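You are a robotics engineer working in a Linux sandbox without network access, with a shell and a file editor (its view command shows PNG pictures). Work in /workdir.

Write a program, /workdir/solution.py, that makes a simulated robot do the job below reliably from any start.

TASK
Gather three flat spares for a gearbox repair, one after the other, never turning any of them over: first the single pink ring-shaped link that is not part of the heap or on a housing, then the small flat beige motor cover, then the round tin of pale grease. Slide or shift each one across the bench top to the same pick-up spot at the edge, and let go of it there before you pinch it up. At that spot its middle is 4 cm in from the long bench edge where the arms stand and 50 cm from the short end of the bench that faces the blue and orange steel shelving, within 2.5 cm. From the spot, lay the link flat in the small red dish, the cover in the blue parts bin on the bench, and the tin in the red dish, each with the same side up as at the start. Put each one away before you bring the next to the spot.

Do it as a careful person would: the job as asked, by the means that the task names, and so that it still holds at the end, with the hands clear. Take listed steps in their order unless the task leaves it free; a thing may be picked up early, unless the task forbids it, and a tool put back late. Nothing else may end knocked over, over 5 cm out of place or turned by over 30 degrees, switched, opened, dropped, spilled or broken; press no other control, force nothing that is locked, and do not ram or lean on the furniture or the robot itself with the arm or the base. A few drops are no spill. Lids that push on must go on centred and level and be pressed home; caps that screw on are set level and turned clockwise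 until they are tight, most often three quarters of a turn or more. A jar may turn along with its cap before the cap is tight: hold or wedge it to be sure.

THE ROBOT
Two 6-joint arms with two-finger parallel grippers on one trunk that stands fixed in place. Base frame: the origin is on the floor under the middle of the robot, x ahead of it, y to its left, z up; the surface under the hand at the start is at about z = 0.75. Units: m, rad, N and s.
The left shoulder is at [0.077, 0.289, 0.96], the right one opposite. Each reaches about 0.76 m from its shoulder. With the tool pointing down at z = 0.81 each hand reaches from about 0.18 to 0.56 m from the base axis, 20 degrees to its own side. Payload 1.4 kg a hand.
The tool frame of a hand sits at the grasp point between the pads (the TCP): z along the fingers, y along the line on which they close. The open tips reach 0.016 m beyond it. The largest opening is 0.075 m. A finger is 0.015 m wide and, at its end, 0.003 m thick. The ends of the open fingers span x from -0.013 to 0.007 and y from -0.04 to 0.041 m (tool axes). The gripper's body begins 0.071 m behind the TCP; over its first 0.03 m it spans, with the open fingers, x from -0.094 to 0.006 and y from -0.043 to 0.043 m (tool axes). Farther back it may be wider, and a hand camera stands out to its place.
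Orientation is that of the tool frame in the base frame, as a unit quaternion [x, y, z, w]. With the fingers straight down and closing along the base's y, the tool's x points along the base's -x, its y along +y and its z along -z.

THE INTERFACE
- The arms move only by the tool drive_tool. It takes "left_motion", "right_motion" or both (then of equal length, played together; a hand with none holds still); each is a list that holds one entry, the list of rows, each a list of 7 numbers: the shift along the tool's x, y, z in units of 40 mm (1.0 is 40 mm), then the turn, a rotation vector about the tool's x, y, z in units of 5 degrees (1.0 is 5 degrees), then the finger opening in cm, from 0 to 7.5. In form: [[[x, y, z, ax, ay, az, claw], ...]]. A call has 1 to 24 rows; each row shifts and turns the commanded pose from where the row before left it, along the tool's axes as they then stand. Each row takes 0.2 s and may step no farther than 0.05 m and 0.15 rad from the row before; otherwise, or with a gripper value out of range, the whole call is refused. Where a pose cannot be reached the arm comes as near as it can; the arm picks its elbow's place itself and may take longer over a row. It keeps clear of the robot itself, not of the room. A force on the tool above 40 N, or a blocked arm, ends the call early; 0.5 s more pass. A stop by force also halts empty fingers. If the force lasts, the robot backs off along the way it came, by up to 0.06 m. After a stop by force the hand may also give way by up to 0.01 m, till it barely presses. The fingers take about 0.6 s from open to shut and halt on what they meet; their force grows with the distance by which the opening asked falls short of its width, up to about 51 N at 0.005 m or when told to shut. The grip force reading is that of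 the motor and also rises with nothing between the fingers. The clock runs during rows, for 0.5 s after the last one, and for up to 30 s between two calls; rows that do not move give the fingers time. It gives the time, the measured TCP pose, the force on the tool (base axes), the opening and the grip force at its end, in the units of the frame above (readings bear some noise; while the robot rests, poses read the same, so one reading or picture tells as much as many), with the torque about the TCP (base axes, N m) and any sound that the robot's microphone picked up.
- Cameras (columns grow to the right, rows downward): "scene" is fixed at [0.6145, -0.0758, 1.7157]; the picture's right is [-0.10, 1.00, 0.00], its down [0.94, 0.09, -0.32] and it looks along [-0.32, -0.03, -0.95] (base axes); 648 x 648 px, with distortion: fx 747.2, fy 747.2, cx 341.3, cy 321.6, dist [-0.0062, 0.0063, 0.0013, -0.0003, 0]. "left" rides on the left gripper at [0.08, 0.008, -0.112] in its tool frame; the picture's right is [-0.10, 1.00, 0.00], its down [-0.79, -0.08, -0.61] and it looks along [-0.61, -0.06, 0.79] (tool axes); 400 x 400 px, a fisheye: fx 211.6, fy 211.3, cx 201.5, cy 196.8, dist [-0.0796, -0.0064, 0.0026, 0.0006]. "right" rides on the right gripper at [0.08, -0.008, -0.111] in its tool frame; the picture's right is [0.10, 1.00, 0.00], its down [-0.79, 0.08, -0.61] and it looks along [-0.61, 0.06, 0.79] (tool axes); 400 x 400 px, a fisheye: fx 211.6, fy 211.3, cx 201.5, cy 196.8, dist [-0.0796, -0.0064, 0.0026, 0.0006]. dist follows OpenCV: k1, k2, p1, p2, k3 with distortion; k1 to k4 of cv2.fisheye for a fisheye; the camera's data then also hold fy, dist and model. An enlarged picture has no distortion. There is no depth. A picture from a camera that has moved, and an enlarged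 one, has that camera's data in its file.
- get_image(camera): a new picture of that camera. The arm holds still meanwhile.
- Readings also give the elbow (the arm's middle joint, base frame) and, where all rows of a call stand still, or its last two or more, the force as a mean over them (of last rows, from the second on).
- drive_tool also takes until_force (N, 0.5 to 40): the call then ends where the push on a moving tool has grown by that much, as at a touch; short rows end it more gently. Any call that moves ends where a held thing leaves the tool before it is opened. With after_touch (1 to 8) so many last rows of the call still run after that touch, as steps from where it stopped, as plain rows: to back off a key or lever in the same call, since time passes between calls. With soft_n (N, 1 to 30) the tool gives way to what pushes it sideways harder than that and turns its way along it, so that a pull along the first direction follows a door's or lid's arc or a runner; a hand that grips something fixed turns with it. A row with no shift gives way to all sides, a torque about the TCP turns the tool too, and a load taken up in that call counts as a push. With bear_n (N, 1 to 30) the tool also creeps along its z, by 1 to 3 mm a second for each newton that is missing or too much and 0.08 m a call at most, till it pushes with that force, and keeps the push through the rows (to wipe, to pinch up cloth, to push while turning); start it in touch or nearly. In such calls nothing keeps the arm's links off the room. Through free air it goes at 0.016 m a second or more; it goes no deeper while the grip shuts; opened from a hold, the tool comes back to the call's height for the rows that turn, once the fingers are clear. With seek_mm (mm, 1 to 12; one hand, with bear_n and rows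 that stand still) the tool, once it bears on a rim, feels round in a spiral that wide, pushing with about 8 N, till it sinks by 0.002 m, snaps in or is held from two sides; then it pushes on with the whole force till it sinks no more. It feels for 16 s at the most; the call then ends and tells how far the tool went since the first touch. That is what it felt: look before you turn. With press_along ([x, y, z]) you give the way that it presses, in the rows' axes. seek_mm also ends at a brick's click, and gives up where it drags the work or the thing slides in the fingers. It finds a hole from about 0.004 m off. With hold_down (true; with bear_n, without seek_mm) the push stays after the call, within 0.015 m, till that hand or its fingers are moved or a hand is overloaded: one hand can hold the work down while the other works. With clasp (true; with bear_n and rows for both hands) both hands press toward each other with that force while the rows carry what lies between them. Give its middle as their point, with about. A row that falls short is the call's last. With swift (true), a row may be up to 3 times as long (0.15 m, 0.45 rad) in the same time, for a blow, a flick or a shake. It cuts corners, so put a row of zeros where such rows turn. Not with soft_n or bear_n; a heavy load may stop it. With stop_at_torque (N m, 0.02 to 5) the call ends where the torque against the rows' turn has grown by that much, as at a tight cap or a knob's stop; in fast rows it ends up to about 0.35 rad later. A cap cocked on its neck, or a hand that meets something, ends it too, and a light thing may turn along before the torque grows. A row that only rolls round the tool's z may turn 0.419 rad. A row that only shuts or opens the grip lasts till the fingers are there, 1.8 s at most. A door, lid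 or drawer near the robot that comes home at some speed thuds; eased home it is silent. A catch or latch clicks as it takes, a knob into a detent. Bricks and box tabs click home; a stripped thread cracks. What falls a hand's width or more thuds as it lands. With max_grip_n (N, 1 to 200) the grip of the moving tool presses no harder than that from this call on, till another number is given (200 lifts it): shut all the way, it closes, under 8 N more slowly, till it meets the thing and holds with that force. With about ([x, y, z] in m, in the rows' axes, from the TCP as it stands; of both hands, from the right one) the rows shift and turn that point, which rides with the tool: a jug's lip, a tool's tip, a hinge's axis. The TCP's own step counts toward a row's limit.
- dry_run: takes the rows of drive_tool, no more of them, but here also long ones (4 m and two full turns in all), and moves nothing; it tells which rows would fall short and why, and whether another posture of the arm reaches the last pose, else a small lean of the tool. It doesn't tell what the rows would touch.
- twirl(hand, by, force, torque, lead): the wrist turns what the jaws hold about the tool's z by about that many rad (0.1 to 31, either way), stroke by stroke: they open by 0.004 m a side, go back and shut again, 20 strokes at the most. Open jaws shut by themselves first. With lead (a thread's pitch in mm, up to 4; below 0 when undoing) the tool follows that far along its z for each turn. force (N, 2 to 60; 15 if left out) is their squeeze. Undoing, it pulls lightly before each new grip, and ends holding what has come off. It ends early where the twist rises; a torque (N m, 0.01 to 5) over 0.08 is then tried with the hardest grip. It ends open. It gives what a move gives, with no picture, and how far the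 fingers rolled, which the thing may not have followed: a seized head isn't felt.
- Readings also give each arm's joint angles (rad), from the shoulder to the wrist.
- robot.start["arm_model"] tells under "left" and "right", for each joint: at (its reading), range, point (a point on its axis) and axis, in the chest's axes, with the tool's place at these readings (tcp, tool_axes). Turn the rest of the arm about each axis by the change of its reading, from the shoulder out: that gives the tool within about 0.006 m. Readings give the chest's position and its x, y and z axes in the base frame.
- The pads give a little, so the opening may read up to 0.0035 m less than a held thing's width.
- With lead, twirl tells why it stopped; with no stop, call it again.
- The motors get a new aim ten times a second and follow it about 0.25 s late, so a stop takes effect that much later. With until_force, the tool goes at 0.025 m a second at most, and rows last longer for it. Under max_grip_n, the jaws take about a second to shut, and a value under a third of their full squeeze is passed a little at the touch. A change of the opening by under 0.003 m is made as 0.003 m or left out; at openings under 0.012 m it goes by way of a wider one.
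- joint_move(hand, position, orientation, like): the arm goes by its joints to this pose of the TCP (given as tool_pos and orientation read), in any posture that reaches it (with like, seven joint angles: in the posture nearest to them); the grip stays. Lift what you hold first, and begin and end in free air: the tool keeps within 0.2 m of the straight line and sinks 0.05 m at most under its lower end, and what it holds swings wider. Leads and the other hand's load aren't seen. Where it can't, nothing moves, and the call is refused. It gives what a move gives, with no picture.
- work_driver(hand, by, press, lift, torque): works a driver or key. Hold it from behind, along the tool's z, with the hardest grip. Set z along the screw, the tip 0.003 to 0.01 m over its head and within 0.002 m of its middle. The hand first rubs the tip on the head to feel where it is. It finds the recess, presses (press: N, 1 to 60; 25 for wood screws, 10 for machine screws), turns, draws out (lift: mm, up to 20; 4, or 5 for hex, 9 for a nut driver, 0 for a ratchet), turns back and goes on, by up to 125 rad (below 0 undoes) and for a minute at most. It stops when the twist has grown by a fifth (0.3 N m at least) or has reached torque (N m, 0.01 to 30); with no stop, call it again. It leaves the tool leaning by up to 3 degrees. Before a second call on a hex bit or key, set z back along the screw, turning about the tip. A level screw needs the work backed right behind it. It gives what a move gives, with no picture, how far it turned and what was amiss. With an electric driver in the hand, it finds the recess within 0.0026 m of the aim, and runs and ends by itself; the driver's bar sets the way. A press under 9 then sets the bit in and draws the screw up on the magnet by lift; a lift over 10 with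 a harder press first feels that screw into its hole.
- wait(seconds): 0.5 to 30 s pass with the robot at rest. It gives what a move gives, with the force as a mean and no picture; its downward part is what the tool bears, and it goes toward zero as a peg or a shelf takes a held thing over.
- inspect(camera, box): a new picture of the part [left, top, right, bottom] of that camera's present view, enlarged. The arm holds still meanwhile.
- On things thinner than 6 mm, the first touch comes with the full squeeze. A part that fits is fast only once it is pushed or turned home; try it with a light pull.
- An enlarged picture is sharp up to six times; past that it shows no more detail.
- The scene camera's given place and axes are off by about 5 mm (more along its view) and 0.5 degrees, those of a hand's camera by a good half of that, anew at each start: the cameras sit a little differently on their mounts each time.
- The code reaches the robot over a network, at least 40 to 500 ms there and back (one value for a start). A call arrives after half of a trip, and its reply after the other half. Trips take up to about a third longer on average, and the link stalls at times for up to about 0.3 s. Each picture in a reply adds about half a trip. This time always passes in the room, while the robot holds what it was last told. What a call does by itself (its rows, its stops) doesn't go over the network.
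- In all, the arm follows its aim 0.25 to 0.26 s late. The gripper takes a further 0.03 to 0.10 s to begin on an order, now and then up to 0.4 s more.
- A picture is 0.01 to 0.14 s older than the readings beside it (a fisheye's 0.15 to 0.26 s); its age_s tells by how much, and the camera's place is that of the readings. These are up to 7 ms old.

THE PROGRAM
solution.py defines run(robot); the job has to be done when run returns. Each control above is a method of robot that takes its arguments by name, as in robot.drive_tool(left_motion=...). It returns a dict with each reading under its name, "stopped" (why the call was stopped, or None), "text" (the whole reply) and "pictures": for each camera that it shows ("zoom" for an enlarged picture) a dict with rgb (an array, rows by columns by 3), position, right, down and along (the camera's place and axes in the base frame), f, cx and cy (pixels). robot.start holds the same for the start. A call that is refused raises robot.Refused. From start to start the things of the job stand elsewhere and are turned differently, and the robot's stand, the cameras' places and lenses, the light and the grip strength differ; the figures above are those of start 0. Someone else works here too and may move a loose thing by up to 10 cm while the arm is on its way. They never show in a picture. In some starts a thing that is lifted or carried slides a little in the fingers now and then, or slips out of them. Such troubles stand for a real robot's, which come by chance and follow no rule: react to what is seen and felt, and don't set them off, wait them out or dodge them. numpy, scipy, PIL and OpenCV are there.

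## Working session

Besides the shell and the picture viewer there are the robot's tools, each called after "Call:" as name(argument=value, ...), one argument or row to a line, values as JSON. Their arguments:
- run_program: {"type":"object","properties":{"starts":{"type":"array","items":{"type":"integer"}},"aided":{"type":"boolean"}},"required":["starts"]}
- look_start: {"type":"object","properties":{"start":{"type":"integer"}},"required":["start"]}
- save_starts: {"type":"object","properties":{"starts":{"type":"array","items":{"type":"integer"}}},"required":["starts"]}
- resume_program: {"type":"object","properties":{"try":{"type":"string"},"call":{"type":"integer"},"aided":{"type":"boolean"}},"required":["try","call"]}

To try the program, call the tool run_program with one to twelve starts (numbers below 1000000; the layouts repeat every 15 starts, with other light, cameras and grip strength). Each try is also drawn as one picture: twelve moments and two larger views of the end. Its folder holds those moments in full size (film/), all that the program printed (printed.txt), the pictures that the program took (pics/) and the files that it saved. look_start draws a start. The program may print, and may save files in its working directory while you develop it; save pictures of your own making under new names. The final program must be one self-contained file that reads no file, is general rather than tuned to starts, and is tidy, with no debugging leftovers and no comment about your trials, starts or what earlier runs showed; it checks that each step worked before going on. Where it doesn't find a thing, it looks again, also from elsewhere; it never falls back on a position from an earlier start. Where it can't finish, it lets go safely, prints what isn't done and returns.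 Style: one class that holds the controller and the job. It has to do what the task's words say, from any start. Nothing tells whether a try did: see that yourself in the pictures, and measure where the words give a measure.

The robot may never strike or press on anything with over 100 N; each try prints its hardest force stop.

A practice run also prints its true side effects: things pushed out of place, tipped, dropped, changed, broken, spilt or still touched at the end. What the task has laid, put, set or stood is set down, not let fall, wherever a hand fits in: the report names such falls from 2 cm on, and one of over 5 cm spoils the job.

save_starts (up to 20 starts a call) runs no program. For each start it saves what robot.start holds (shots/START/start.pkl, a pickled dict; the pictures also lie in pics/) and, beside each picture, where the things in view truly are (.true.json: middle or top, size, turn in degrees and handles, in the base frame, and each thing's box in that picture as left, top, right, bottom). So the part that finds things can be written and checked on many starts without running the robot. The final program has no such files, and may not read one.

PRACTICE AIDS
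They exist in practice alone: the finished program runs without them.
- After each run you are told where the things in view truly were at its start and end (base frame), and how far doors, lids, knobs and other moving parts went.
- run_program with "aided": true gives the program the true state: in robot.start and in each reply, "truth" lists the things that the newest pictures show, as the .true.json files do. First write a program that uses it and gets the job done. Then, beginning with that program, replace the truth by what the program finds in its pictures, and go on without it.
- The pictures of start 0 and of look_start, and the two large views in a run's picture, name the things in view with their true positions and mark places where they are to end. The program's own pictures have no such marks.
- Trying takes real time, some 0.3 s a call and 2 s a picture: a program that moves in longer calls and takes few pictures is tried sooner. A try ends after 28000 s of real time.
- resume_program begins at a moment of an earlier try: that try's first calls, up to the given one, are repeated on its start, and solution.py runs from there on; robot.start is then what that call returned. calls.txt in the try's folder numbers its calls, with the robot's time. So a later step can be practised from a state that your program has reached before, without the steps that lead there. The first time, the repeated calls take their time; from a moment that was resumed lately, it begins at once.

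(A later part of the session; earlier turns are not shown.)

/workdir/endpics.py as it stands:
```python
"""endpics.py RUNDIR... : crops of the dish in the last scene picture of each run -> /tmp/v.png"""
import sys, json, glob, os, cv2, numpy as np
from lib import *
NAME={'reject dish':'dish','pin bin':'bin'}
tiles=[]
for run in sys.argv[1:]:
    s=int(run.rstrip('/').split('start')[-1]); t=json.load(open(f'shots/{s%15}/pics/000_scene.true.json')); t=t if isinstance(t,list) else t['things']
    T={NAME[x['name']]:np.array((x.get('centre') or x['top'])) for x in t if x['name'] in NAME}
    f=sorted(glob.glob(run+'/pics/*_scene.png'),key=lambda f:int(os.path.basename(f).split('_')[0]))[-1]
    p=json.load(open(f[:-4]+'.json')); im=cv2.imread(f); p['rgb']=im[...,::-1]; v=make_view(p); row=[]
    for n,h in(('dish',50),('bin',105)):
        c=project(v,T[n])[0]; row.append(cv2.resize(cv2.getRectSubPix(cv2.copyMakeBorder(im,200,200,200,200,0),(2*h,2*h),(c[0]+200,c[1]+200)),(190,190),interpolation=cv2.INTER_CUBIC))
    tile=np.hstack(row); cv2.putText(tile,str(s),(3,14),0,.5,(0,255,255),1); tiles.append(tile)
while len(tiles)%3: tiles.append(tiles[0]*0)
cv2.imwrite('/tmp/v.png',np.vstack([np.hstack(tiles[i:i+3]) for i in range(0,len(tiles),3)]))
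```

Call:
run_program(
  starts=[1027,1028,1029,1030,1031,1032,1033,1034,1035,1036,1037,1038],
  aided=false,
)

```text
start 1027: the program ran to its end; ended at 311 s after 282 calls; force stops 0; side effects: none; picture: runs/037_start1027/film.png
truly, at the start (base frame, m): crank link middle [0.436, -0.006, 0.752], turned 150.0 degrees; bare bench strip top [0.395, 0.3, 0.75], turned 90.0 degrees; reject dish top [0.494, 0.077, 0.754], turned 21.0 degrees; motor cover middle [0.34, 0.055, 0.756], turned -74.0 degrees; pin bin top [0.615, -0.157, 0.754], turned 97.0 degrees; grease tin middle [0.334, 0.164, 0.76], turned 25.0 degrees; reject dish middle [0.494, 0.077, 0.762], turned 21.0 degrees; pin bin middle [0.615, -0.157, 0.787], turned 97.0 degrees; marker pen middle [0.66, 0.03, 0.759], turned 102.0 degrees
truly, at the end (base frame, m): crank link middle [0.472, 0.07, 0.756], turned 83.0 degrees; bare bench strip top [0.395, 0.3, 0.75], turned 90.0 degrees; reject dish top [0.495, 0.077, 0.754], turned 21.0 degrees; motor cover middle [0.572, -0.165, 0.76], turned -173.0 degrees; pin bin top [0.615, -0.157, 0.754], turned 97.0 degrees; grease tin middle [0.512, 0.081, 0.764], turned 135.0 degrees; bare housing middle [0.611, 0.446, 0.761], turned 81.0 degrees
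truly, parts that move: count key slides from 0 (shut) to 2 (open) mm: -0 at the start, -0 to -0 on the way, -0 at the end; contact arm turns from -4 (shut) to 100 (open) degrees: 100 at the start, 100 to 100 on the way, 100 at the end
The link lies in the dish.
The cover lies in the bin.
The tin lies in the dish.

start 1028: the program ran to its end; ended at 378 s after 271 calls; force stops 0; side effects: none; picture: runs/037_start1028/film.png
truly, at the start (base frame, m): crank link middle [0.37, -0.091, 0.752], turned -95.0 degrees; bare bench strip top [0.345, 0.3, 0.75], turned 90.0 degrees; reject dish top [0.455, 0.132, 0.754], turned 29.0 degrees; motor cover middle [0.265, 0.083, 0.756], turned 77.0 degrees; pin bin top [0.511, -0.14, 0.754], turned -84.0 degrees; grease tin middle [0.312, 0.195, 0.76], turned 73.0 degrees; reject dish middle [0.455, 0.132, 0.762], turned 29.0 degrees; pin bin middle [0.511, -0.14, 0.787], turned -84.0 degrees; marker pen middle [0.61, 0.03, 0.759], turned 102.0 degrees; rubber stamp middle [0.65, -0.32, 0.789], turned -180.0 degrees
truly, at the end (base frame, m): crank link middle [0.48, 0.141, 0.756], turned -88.0 degrees; bare bench strip top [0.345, 0.3, 0.75], turned 90.0 degrees; reject dish top [0.455, 0.132, 0.754], turned 29.0 degrees; motor cover middle [0.483, -0.143, 0.76], turned 7.0 degrees; pin bin top [0.511, -0.14, 0.754], turned -84.0 degrees; grease tin middle [0.447, 0.128, 0.764], turned 59.0 degrees; bare housing middle [0.561, 0.446, 0.761], turned 81.0 degrees; ink pad middle [0.575, -0.425, 0.758], turned 90.0 degrees; reject dish middle [0.455, 0.132, 0.762], turned 29.0 degrees
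truly, parts that move: count key slides from 0 (shut) to 2 (open) mm: -0 at the start, -0 to -0 on the way, -0 at the end; zero key slides from 0 (shut) to 2 (open) mm: -0 at the start, -0 to -0 on the way, -0 at the end
The link lies in the dish.
The cover lies in the bin.
The tin lies in the dish.

start 1029: the program ran to its end; ended at 396 s after 360 calls; force stops 0; side effects: none; picture: runs/037_start1029/film.png
truly, at the start (base frame, m): crank link middle [0.45, 0.001, 0.752], turned 6.0 degrees; bare bench strip top [0.395, 0.35, 0.75], turned 90.0 degrees; reject dish top [0.493, 0.095, 0.754], turned 114.0 degrees; motor cover middle [0.403, 0.184, 0.756], turned 95.0 degrees; pin bin top [0.603, -0.123, 0.754], turned -106.0 degrees; grease tin middle [0.396, 0.282, 0.76], turned 78.0 degrees; reject dish middle [0.493, 0.095, 0.762], turned 114.0 degrees; ink pad middle [0.625, -0.375, 0.758], turned 90.0 degrees; marker pen middle [0.66, 0.08, 0.759], turned 102.0 degrees
truly, at the end (base frame, m): crank link middle [0.502, 0.075, 0.756], turned 175.0 degrees; bare bench strip top [0.395, 0.35, 0.75], turned 90.0 degrees; reject dish top [0.493, 0.095, 0.754], turned 114.0 degrees; motor cover middle [0.553, -0.107, 0.76], turned -17.0 degrees; pin bin top [0.603, -0.123, 0.754], turned -106.0 degrees; grease tin middle [0.485, 0.113, 0.764], turned 76.0 degrees; bare housing middle [0.611, 0.496, 0.761], turned 81.0 degrees
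truly, parts that move: count key slides from 0 (shut) to 2 (open) mm: -0 at the start, -0 to -0 on the way, -0 at the end
Trouble with the tin: the left hand stopped (stopped in row 12 (left hand): the held thing left the tool; the commanded pose is now the measured one).
The link lies in the dish.
The cover lies in the bin.
The tin lies in the dish.

start 1030: the program ran to its end; ended at 317 s after 273 calls; force stops 0; side effects: none; picture: runs/037_start1030/film.png
truly, at the start (base frame, m): crank link middle [0.344, -0.167, 0.752], turned -48.0 degrees; bare bench strip top [0.345, 0.25, 0.75], turned 90.0 degrees; reject dish top [0.471, -0.06, 0.754], turned -33.0 degrees; motor cover middle [0.262, 0.037, 0.756], turned 87.0 degrees; pin bin top [0.509, -0.246, 0.754], turned -80.0 degrees; grease tin middle [0.325, 0.059, 0.76], turned 105.0 degrees; pin bin middle [0.509, -0.246, 0.787], turned -80.0 degrees; reject dish middle [0.471, -0.06, 0.762], turned -33.0 degrees; marker pen middle [0.61, -0.02, 0.759], turned 102.0 degrees; rubber stamp middle [0.65, -0.37, 0.789], turned -180.0 degrees; ink pad middle [0.575, -0.475, 0.758], turned 90.0 degrees
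truly, at the end (base frame, m): crank link middle [0.456, -0.043, 0.756], turned 28.0 degrees; bare bench strip top [0.345, 0.25, 0.75], turned 90.0 degrees; reject dish top [0.471, -0.06, 0.754], turned -33.0 degrees; motor cover middle [0.476, -0.254, 0.76], turned 9.0 degrees; pin bin top [0.509, -0.246, 0.754], turned -80.0 degrees; grease tin middle [0.483, -0.069, 0.764], turned -19.0 degrees; pin bin middle [0.509, -0.246, 0.787], turned -80.0 degrees; bare housing middle [0.561, 0.396, 0.761], turned 81.0 degrees; ink pad middle [0.575, -0.475, 0.758], turned 90.0 degrees; bare housing middle [0.559, 0.647, 0.761], turned 94.0 degrees; screw tray middle [0.615, 0.525, 0.758], turned 93.0 degrees
The link lies in the dish.
The cover lies in the bin.
The tin lies in the dish.

start 1031: the program ran to its end; ended at 356 s after 275 calls; force stops 0; side effects: none; picture: runs/037_start1031/film.png
truly, at the start (base frame, m): crank link middle [0.442, -0.117, 0.752], turned -162.0 degrees; bare bench strip top [0.395, 0.25, 0.75], turned 90.0 degrees; reject dish top [0.505, 0.048, 0.754], turned -85.0 degrees; motor cover middle [0.412, -0.05, 0.756], turned 125.0 degrees; pin bin top [0.594, -0.228, 0.754], turned 75.0 degrees; grease tin middle [0.39, 0.17, 0.76], turned 144.0 degrees; pin bin middle [0.594, -0.228, 0.787], turned 75.0 degrees; reject dish middle [0.505, 0.048, 0.762], turned -85.0 degrees; marker pen middle [0.66, -0.02, 0.759], turned 102.0 degrees; rubber stamp middle [0.7, -0.37, 0.789], turned -180.0 degrees
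truly, at the end (base frame, m): crank link middle [0.514, 0.071, 0.756], turned -25.0 degrees; bare bench strip top [0.395, 0.25, 0.75], turned 90.0 degrees; reject dish top [0.508, 0.047, 0.754], turned -85.0 degrees; motor cover middle [0.549, -0.219, 0.76], turned -15.0 degrees; pin bin top [0.594, -0.228, 0.754], turned 75.0 degrees; grease tin middle [0.513, 0.035, 0.764], turned -108.0 degrees; bare housing middle [0.611, 0.396, 0.761], turned 81.0 degrees
truly, parts that move: zero key slides from 0 (shut) to 2 (open) mm: -0 at the start, -0 to -0 on the way, -0 at the end; count key slides from 0 (shut) to 2 (open) mm: -0 at the start, -0 to -0 on the way, -0 at the end; contact arm turns from -4 (shut) to 100 (open) degrees: 100 at the start, 100 to 100 on the way, 100 at the end
The link lies in the dish.
The cover lies in the bin.
The tin lies in the dish.

start 1032: the program ran to its end; ended at 305 s after 277 calls; force stops 0; side effects: none; picture: runs/037_start1032/film.png
truly, at the start (base frame, m): crank link middle [0.371, -0.095, 0.752], turned 133.0 degrees; bare bench strip top [0.345, 0.3, 0.75], turned 90.0 degrees; reject dish top [0.437, 0.015, 0.754], turned -114.0 degrees; motor cover middle [0.256, 0.061, 0.756], turned 7.0 degrees; pin bin top [0.508, -0.232, 0.754], turned 170.0 degrees; grease tin middle [0.248, 0.144, 0.76], turned 68.0 degrees; reject dish middle [0.437, 0.015, 0.762], turned -114.0 degrees; pin bin middle [0.508, -0.232, 0.787], turned 170.0 degrees; marker pen middle [0.61, 0.03, 0.759], turned 102.0 degrees; rubber stamp middle [0.65, -0.32, 0.789], turned -180.0 degrees
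truly, at the end (base frame, m): crank link middle [0.428, -0.002, 0.756], turned -38.0 degrees; bare bench strip top [0.345, 0.3, 0.75], turned 90.0 degrees; reject dish top [0.437, 0.015, 0.754], turned -114.0 degrees; motor cover middle [0.502, -0.274, 0.76], turned 79.0 degrees; pin bin top [0.508, -0.232, 0.754], turned 170.0 degrees; grease tin middle [0.438, 0.023, 0.764], turned -15.0 degrees; bare housing middle [0.561, 0.446, 0.761], turned 81.0 degrees; pin bin middle [0.508, -0.232, 0.787], turned 170.0 degrees; ink pad middle [0.575, -0.425, 0.758], turned 90.0 degrees
truly, parts that move: count key slides from 0 (shut) to 2 (open) mm: -0 at the start, -0 to -0 on the way, -0 at the end; zero key slides from 0 (shut) to 2 (open) mm: -0 at the start, -0 to -0 on the way, -0 at the end; contact arm turns from -4 (shut) to 100 (open) degrees: 100 at the start, 100 to 100 on the way, 100 at the end
The link lies in the dish.
The cover lies in the bin.
The tin lies in the dish.

start 1033: the program ran to its end; ended at 407 s after 327 calls; force stops 0; side effects: none; picture: runs/037_start1033/film.png
truly, at the start (base frame, m): crank link middle [0.448, -0.118, 0.752], turned -78.0 degrees; bare bench strip top [0.395, 0.3, 0.75], turned 90.0 degrees; reject dish top [0.487, 0.082, 0.754], turned 94.0 degrees; motor cover middle [0.344, 0.058, 0.756], turned -20.0 degrees; pin bin top [0.555, -0.238, 0.754], turned 178.0 degrees; grease tin middle [0.329, 0.127, 0.76], turned -96.0 degrees; reject dish middle [0.487, 0.082, 0.762], turned 94.0 degrees; pin bin middle [0.555, -0.238, 0.787], turned 178.0 degrees; marker pen middle [0.66, 0.03, 0.759], turned 102.0 degrees
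truly, at the end (base frame, m): crank link middle [0.486, 0.108, 0.756], turned -25.0 degrees; bare bench strip top [0.395, 0.3, 0.75], turned 90.0 degrees; reject dish top [0.487, 0.082, 0.754], turned 94.0 degrees; motor cover middle [0.545, -0.223, 0.76], turned 179.0 degrees; pin bin top [0.555, -0.238, 0.754], turned 178.0 degrees; grease tin middle [0.484, 0.073, 0.764], turned 72.0 degrees; pin bin middle [0.555, -0.238, 0.787], turned 178.0 degrees; bare housing middle [0.611, 0.446, 0.761], turned 81.0 degrees
truly, parts that move: count key slides from 0 (shut) to 2 (open) mm: -0 at the start, -0 to -0 on the way, -0 at the end; contact arm turns from -4 (shut) to 100 (open) degrees: 100 at the start, 100 to 100 on the way, 100 at the end
Trouble with the link: it is no longer at the spot.
The link lies in the dish.
The cover lies in the bin.
The tin lies in the dish.

start 1034: the program ran to its end; ended at 495 s after 418 calls; force stops 0; side effects: none; picture: runs/037_start1034/film.png
truly, at the start (base frame, m): crank link middle [0.386, -0.169, 0.752], turned 74.0 degrees; bare bench strip top [0.345, 0.3, 0.75], turned 90.0 degrees; reject dish top [0.433, 0.063, 0.754], turned -98.0 degrees; motor cover middle [0.305, 0.011, 0.756], turned 8.0 degrees; pin bin top [0.606, -0.186, 0.754], turned -177.0 degrees; grease tin middle [0.323, 0.121, 0.76], turned 136.0 degrees; reject dish middle [0.433, 0.063, 0.762], turned -98.0 degrees; marker pen middle [0.61, 0.03, 0.759], turned 102.0 degrees; ink pad middle [0.575, -0.425, 0.758], turned 90.0 degrees
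truly, at the end (base frame, m): crank link middle [0.427, 0.041, 0.756], turned 143.0 degrees; bare bench strip top [0.345, 0.3, 0.75], turned 90.0 degrees; reject dish top [0.433, 0.063, 0.754], turned -98.0 degrees; motor cover middle [0.586, -0.223, 0.76], turned 3.0 degrees; pin bin top [0.606, -0.186, 0.754], turned -177.0 degrees; grease tin middle [0.435, 0.074, 0.764], turned 61.0 degrees; bare housing middle [0.561, 0.446, 0.761], turned 81.0 degrees; ink pad middle [0.575, -0.425, 0.758], turned 90.0 degrees
truly, parts that move: count key slides from 0 (shut) to 2 (open) mm: -0 at the start, -0 to -0 on the way, -0 at the end; zero key slides from 0 (shut) to 2 (open) mm: -0 at the start, -0 to -0 on the way, -0 at the end; contact arm turns from -4 (shut) to 100 (open) degrees: 100 at the start, 100 to 100 on the way, 100 at the end
Trouble with the cover: the right hand is held up.
The right hand could not withdraw: the right hand does not meet the surface.
Trouble with the cover: the right hand is held up.
The link lies in the dish.
The cover lies in the bin.
The tin lies in the dish.

start 1035: the program ran to its end; ended at 321 s after 265 calls; force stops 0; side effects: none; picture: runs/037_start1035/film.png
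truly, at the start (base frame, m): crank link middle [0.416, -0.078, 0.752], turned 80.0 degrees; bare bench strip top [0.395, 0.25, 0.75], turned 90.0 degrees; reject dish top [0.484, 0.013, 0.754], turned 74.0 degrees; motor cover middle [0.291, -0.013, 0.756], turned -152.0 degrees; pin bin top [0.555, -0.252, 0.754], turned 93.0 degrees; grease tin middle [0.35, 0.065, 0.76], turned -95.0 degrees; pin bin middle [0.555, -0.252, 0.787], turned 93.0 degrees; reject dish middle [0.484, 0.013, 0.762], turned 74.0 degrees; rubber stamp middle [0.7, -0.37, 0.789], turned -180.0 degrees; ink pad middle [0.625, -0.475, 0.758], turned 90.0 degrees
truly, at the end (base frame, m): crank link middle [0.475, -0.008, 0.756], turned 135.0 degrees; bare bench strip top [0.395, 0.25, 0.75], turned 90.0 degrees; reject dish top [0.484, 0.013, 0.754], turned 74.0 degrees; motor cover middle [0.515, -0.256, 0.76], turned -177.0 degrees; pin bin top [0.555, -0.252, 0.754], turned 93.0 degrees; grease tin middle [0.49, 0.03, 0.764], turned 68.0 degrees; pin bin middle [0.555, -0.252, 0.787], turned 93.0 degrees; bare housing middle [0.611, 0.396, 0.761], turned 81.0 degrees
truly, parts that move: count key slides from 0 (shut) to 2 (open) mm: -0 at the start, -0 to -0 on the way, -0 at the end; zero key slides from 0 (shut) to 2 (open) mm: -0 at the start, -0 to -0 on the way, -0 at the end; contact arm turns from -4 (shut) to 100 (open) degrees: 100 at the start, 100 to 100 on the way, 100 at the end
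The link lies in the dish.
The cover lies in the bin.
The tin lies in the dish.

start 1036: the program ran to its end; ended at 329 s after 286 calls; force stops 0; side effects: none; picture: runs/037_start1036/film.png
truly, at the start (base frame, m): crank link middle [0.449, -0.081, 0.752], turned 90.0 degrees; bare bench strip top [0.395, 0.3, 0.75], turned 90.0 degrees; reject dish top [0.488, -0.008, 0.754], turned -75.0 degrees; motor cover middle [0.39, -0.049, 0.756], turned -35.0 degrees; pin bin top [0.535, -0.21, 0.754], turned 101.0 degrees; grease tin middle [0.322, 0.156, 0.76], turned 157.0 degrees; reject dish middle [0.488, -0.008, 0.762], turned -75.0 degrees; pin bin middle [0.535, -0.21, 0.787], turned 101.0 degrees; marker pen middle [0.66, 0.03, 0.759], turned 102.0 degrees
truly, at the end (base frame, m): crank link middle [0.492, -0.029, 0.756], turned 2.0 degrees; bare bench strip top [0.395, 0.3, 0.75], turned 90.0 degrees; reject dish top [0.491, -0.009, 0.754], turned -74.0 degrees; motor cover middle [0.501, -0.218, 0.76], turned -169.0 degrees; pin bin top [0.535, -0.21, 0.754], turned 101.0 degrees; grease tin middle [0.487, 0.001, 0.764], turned 136.0 degrees; bare housing middle [0.611, 0.446, 0.761], turned 81.0 degrees; pin bin middle [0.535, -0.21, 0.787], turned 101.0 degrees
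truly, parts that move: count key slides from 0 (shut) to 2 (open) mm: -0 at the start, -0 to -0 on the way, -0 at the end; zero key slides from 0 (shut) to 2 (open) mm: -0 at the start, -0 to -0 on the way, -0 at the end; contact arm turns from -4 (shut) to 100 (open) degrees: 100 at the start, 100 to 100 on the way, 100 at the end
The link lies in the dish.
The cover lies in the bin.
The tin lies in the dish.

start 1037: the program ran to its end; ended at 594 s after 422 calls; force stops 0; side effects: none; picture: runs/037_start1037/film.png
truly, at the start (base frame, m): crank link middle [0.466, -0.073, 0.752], turned -53.0 degrees; bare bench strip top [0.445, 0.3, 0.75], turned 90.0 degrees; reject dish top [0.535, 0.091, 0.754], turned 3.0 degrees; motor cover middle [0.383, 0.011, 0.756], turned -143.0 degrees; pin bin top [0.606, -0.209, 0.754], turned 1.0 degrees; grease tin middle [0.385, 0.112, 0.76], turned -42.0 degrees; reject dish middle [0.535, 0.091, 0.762], turned 3.0 degrees; pin bin middle [0.606, -0.209, 0.787], turned 1.0 degrees
truly, at the end (base frame, m): crank link middle [0.509, 0.096, 0.756], turned 65.0 degrees; bare bench strip top [0.445, 0.3, 0.75], turned 90.0 degrees; reject dish top [0.535, 0.091, 0.754], turned 3.0 degrees; motor cover middle [0.579, -0.194, 0.76], turned -179.0 degrees; pin bin top [0.606, -0.209, 0.754], turned 1.0 degrees; grease tin middle [0.545, 0.095, 0.764], turned -77.0 degrees
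truly, parts that move: contact arm turns from -4 (shut) to 100 (open) degrees: 100 at the start, 100 to 100 on the way, 100 at the end
Trouble with the link: the left hand stopped (stopped in row 24 (left hand): the held thing left the tool; the commanded pose is now the measured one).
Trouble with the link: the left hand stopped (stopped in row 21 (left hand): the held thing left the tool; the commanded pose is now the measured one).
The link lies in the dish.
The cover lies in the bin.
The tin lies in the dish.

start 1038: the program ran to its end; ended at 347 s after 275 calls; force stops 0; side effects: none; picture: runs/037_start1038/film.png
truly, at the start (base frame, m): crank link middle [0.313, -0.159, 0.752], turned -90.0 degrees; bare bench strip top [0.345, 0.25, 0.75], turned 90.0 degrees; reject dish top [0.426, -0.05, 0.754], turned 170.0 degrees; motor cover middle [0.257, 0.021, 0.756], turned -39.0 degrees; pin bin top [0.484, -0.285, 0.754], turned -74.0 degrees; grease tin middle [0.289, 0.094, 0.76], turned -31.0 degrees; pin bin middle [0.484, -0.285, 0.787], turned -74.0 degrees; reject dish middle [0.426, -0.05, 0.762], turned 170.0 degrees; rubber stamp middle [0.65, -0.37, 0.789], turned -180.0 degrees; ink pad middle [0.575, -0.475, 0.758], turned 90.0 degrees; marker pen middle [0.61, -0.02, 0.759], turned 102.0 degrees
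truly, at the end (base frame, m): crank link middle [0.45, -0.059, 0.756], turned -129.0 degrees; bare bench strip top [0.345, 0.25, 0.75], turned 90.0 degrees; reject dish top [0.426, -0.05, 0.754], turned 170.0 degrees; motor cover middle [0.458, -0.294, 0.76], turned 16.0 degrees; pin bin top [0.484, -0.285, 0.754], turned -74.0 degrees; grease tin middle [0.418, -0.05, 0.764], turned -3.0 degrees; pin bin middle [0.484, -0.285, 0.787], turned -74.0 degrees; bare housing middle [0.561, 0.396, 0.761], turned 81.0 degrees; ink pad middle [0.575, -0.475, 0.758], turned 90.0 degrees
truly, parts that move: count key slides from 0 (shut) to 2 (open) mm: -0 at the start, -0 to -0 on the way, -0 at the end; zero key slides from 0 (shut) to 2 (open) mm: -0 at the start, -0 to -0 on the way, -0 at the end; contact arm turns from -4 (shut) to 100 (open) degrees: 100 at the start, 100 to 100 on the way, 100 at the end
The link lies in the dish.
The cover lies in the bin.
The tin lies in the dish.
```

```bash
cd /workdir && python judge.py runs/037_start* && python endpics.py runs/037_start* && cmp solution.py final_candidate_3.py && echo same; cat runs/037_start1034/printed.txt; ls runs/037_start1034 runs/037_start1034/pics | head -120
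```

```text
037_start1027 offset spread [0 3] link 4mm@89 | cover 4mm@175 | tin 4mm@271 9mm@274
037_start1028 offset spread [4 2] link 4mm@79 | cover 5mm@171 | tin 2mm@260
037_start1029 offset spread [3 3] link 2mm@76 | cover 7mm@203 | tin 2mm@299 58mm@322 6mm@354
037_start1030 offset spread [3 2] link 5mm@87 | cover 1mm@177 | tin 1mm@261
037_start1031 offset spread [5 2] link 7mm@78 | cover 5mm@169 | tin 5mm@264
037_start1032 offset spread [0 2] link 6mm@85 | cover 6mm@176 | tin 0mm@267
037_start1033 offset spread [5 1] link 52mm@100 52mm@104 10mm@139 | cover 11mm@233 | tin 10mm@319
037_start1034 offset spread [3 1] link 1mm@76 | cover 4mm@257 5mm@304 4mm@334 | tin 3mm@416
037_start1035 offset spread [3 2] link 3mm@83 | cover 4mm@165 | tin 7mm@253
037_start1036 offset spread [2 2] link 2mm@90 | cover 5mm@182 | tin 3mm@274
037_start1037 offset spread [0 4] link 3mm@91 2mm@182 4mm@250 | cover 5mm@328 | tin 5mm@417
037_start1038 offset spread [1 1] link 1mm@74 | cover 4mm@181 | tin 4mm@270
same
Trouble with the cover: the right hand is held up.
The right hand could not withdraw: the right hand does not meet the surface.
Trouble with the cover: the right hand is held up.
The link lies in the dish.
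The cover lies in the bin.
The tin lies in the dish.
runs/037_start1034:
calls.txt
film
film.png
pics
printed.txt
solution.py

runs/037_start1034/pics:
000_left.json
000_left.png
000_right.json
000_right.png
000_scene.json
000_scene.png
003_scene.json
003_scene.png
004_zoom.json
004_zoom.png
005_zoom.json
005_zoom.png
006_zoom.json
006_zoom.png
007_zoom.json
007_zoom.png
008_zoom.json
008_zoom.png
010_left.json
010_left.png
011_zoom.json
011_zoom.png
012_left.json
012_left.png
015_left.json
015_left.png
019_right.json
019_right.png
020_zoom.json
020_zoom.png
021_right.json
021_right.png
023_right.json
023_right.png
025_right.json
025_right.png
028_scene.json
028_scene.png
032_scene.json
032_scene.png
033_right.json
033_right.png
048_right.json
048_right.png
053_right.json
053_right.png
061_right.json
061_right.png
068_right.json
068_right.png
076_scene.json
076_scene.png
077_zoom.json
077_zoom.png
080_scene.json
080_scene.png
081_left.json
081_left.png
097_left.json
097_left.png
102_scene.json
102_scene.png
103_left.json
103_left.png
123_left.json
123_left.png
127_scene.json
127_scene.png
128_scene.json
128_scene.png
130_scene.json
130_scene.png
131_right.json
131_right.png
142_right.json
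142_right.png
151_right.json
151_right.png
157_right.json
157_right.png
168_scene.json
168_scene.png
169_zoom.json
169_zoom.png
171_scene.json
171_scene.png
172_right.json
172_right.png
184_right.json
184_right.png
189_scene.json
189_scene.png
190_zoom.json
190_zoom.png
191_right.json
191_right.png
193_scene.json
193_scene.png
194_right.json
194_right.png
216_scene.json
216_scene.png
217_zoom.json
217_zoom.png
218_scene.json
218_scene.png
221_right.json
221_right.png
224_scene.json
224_scene.png
225_zoom.json
```

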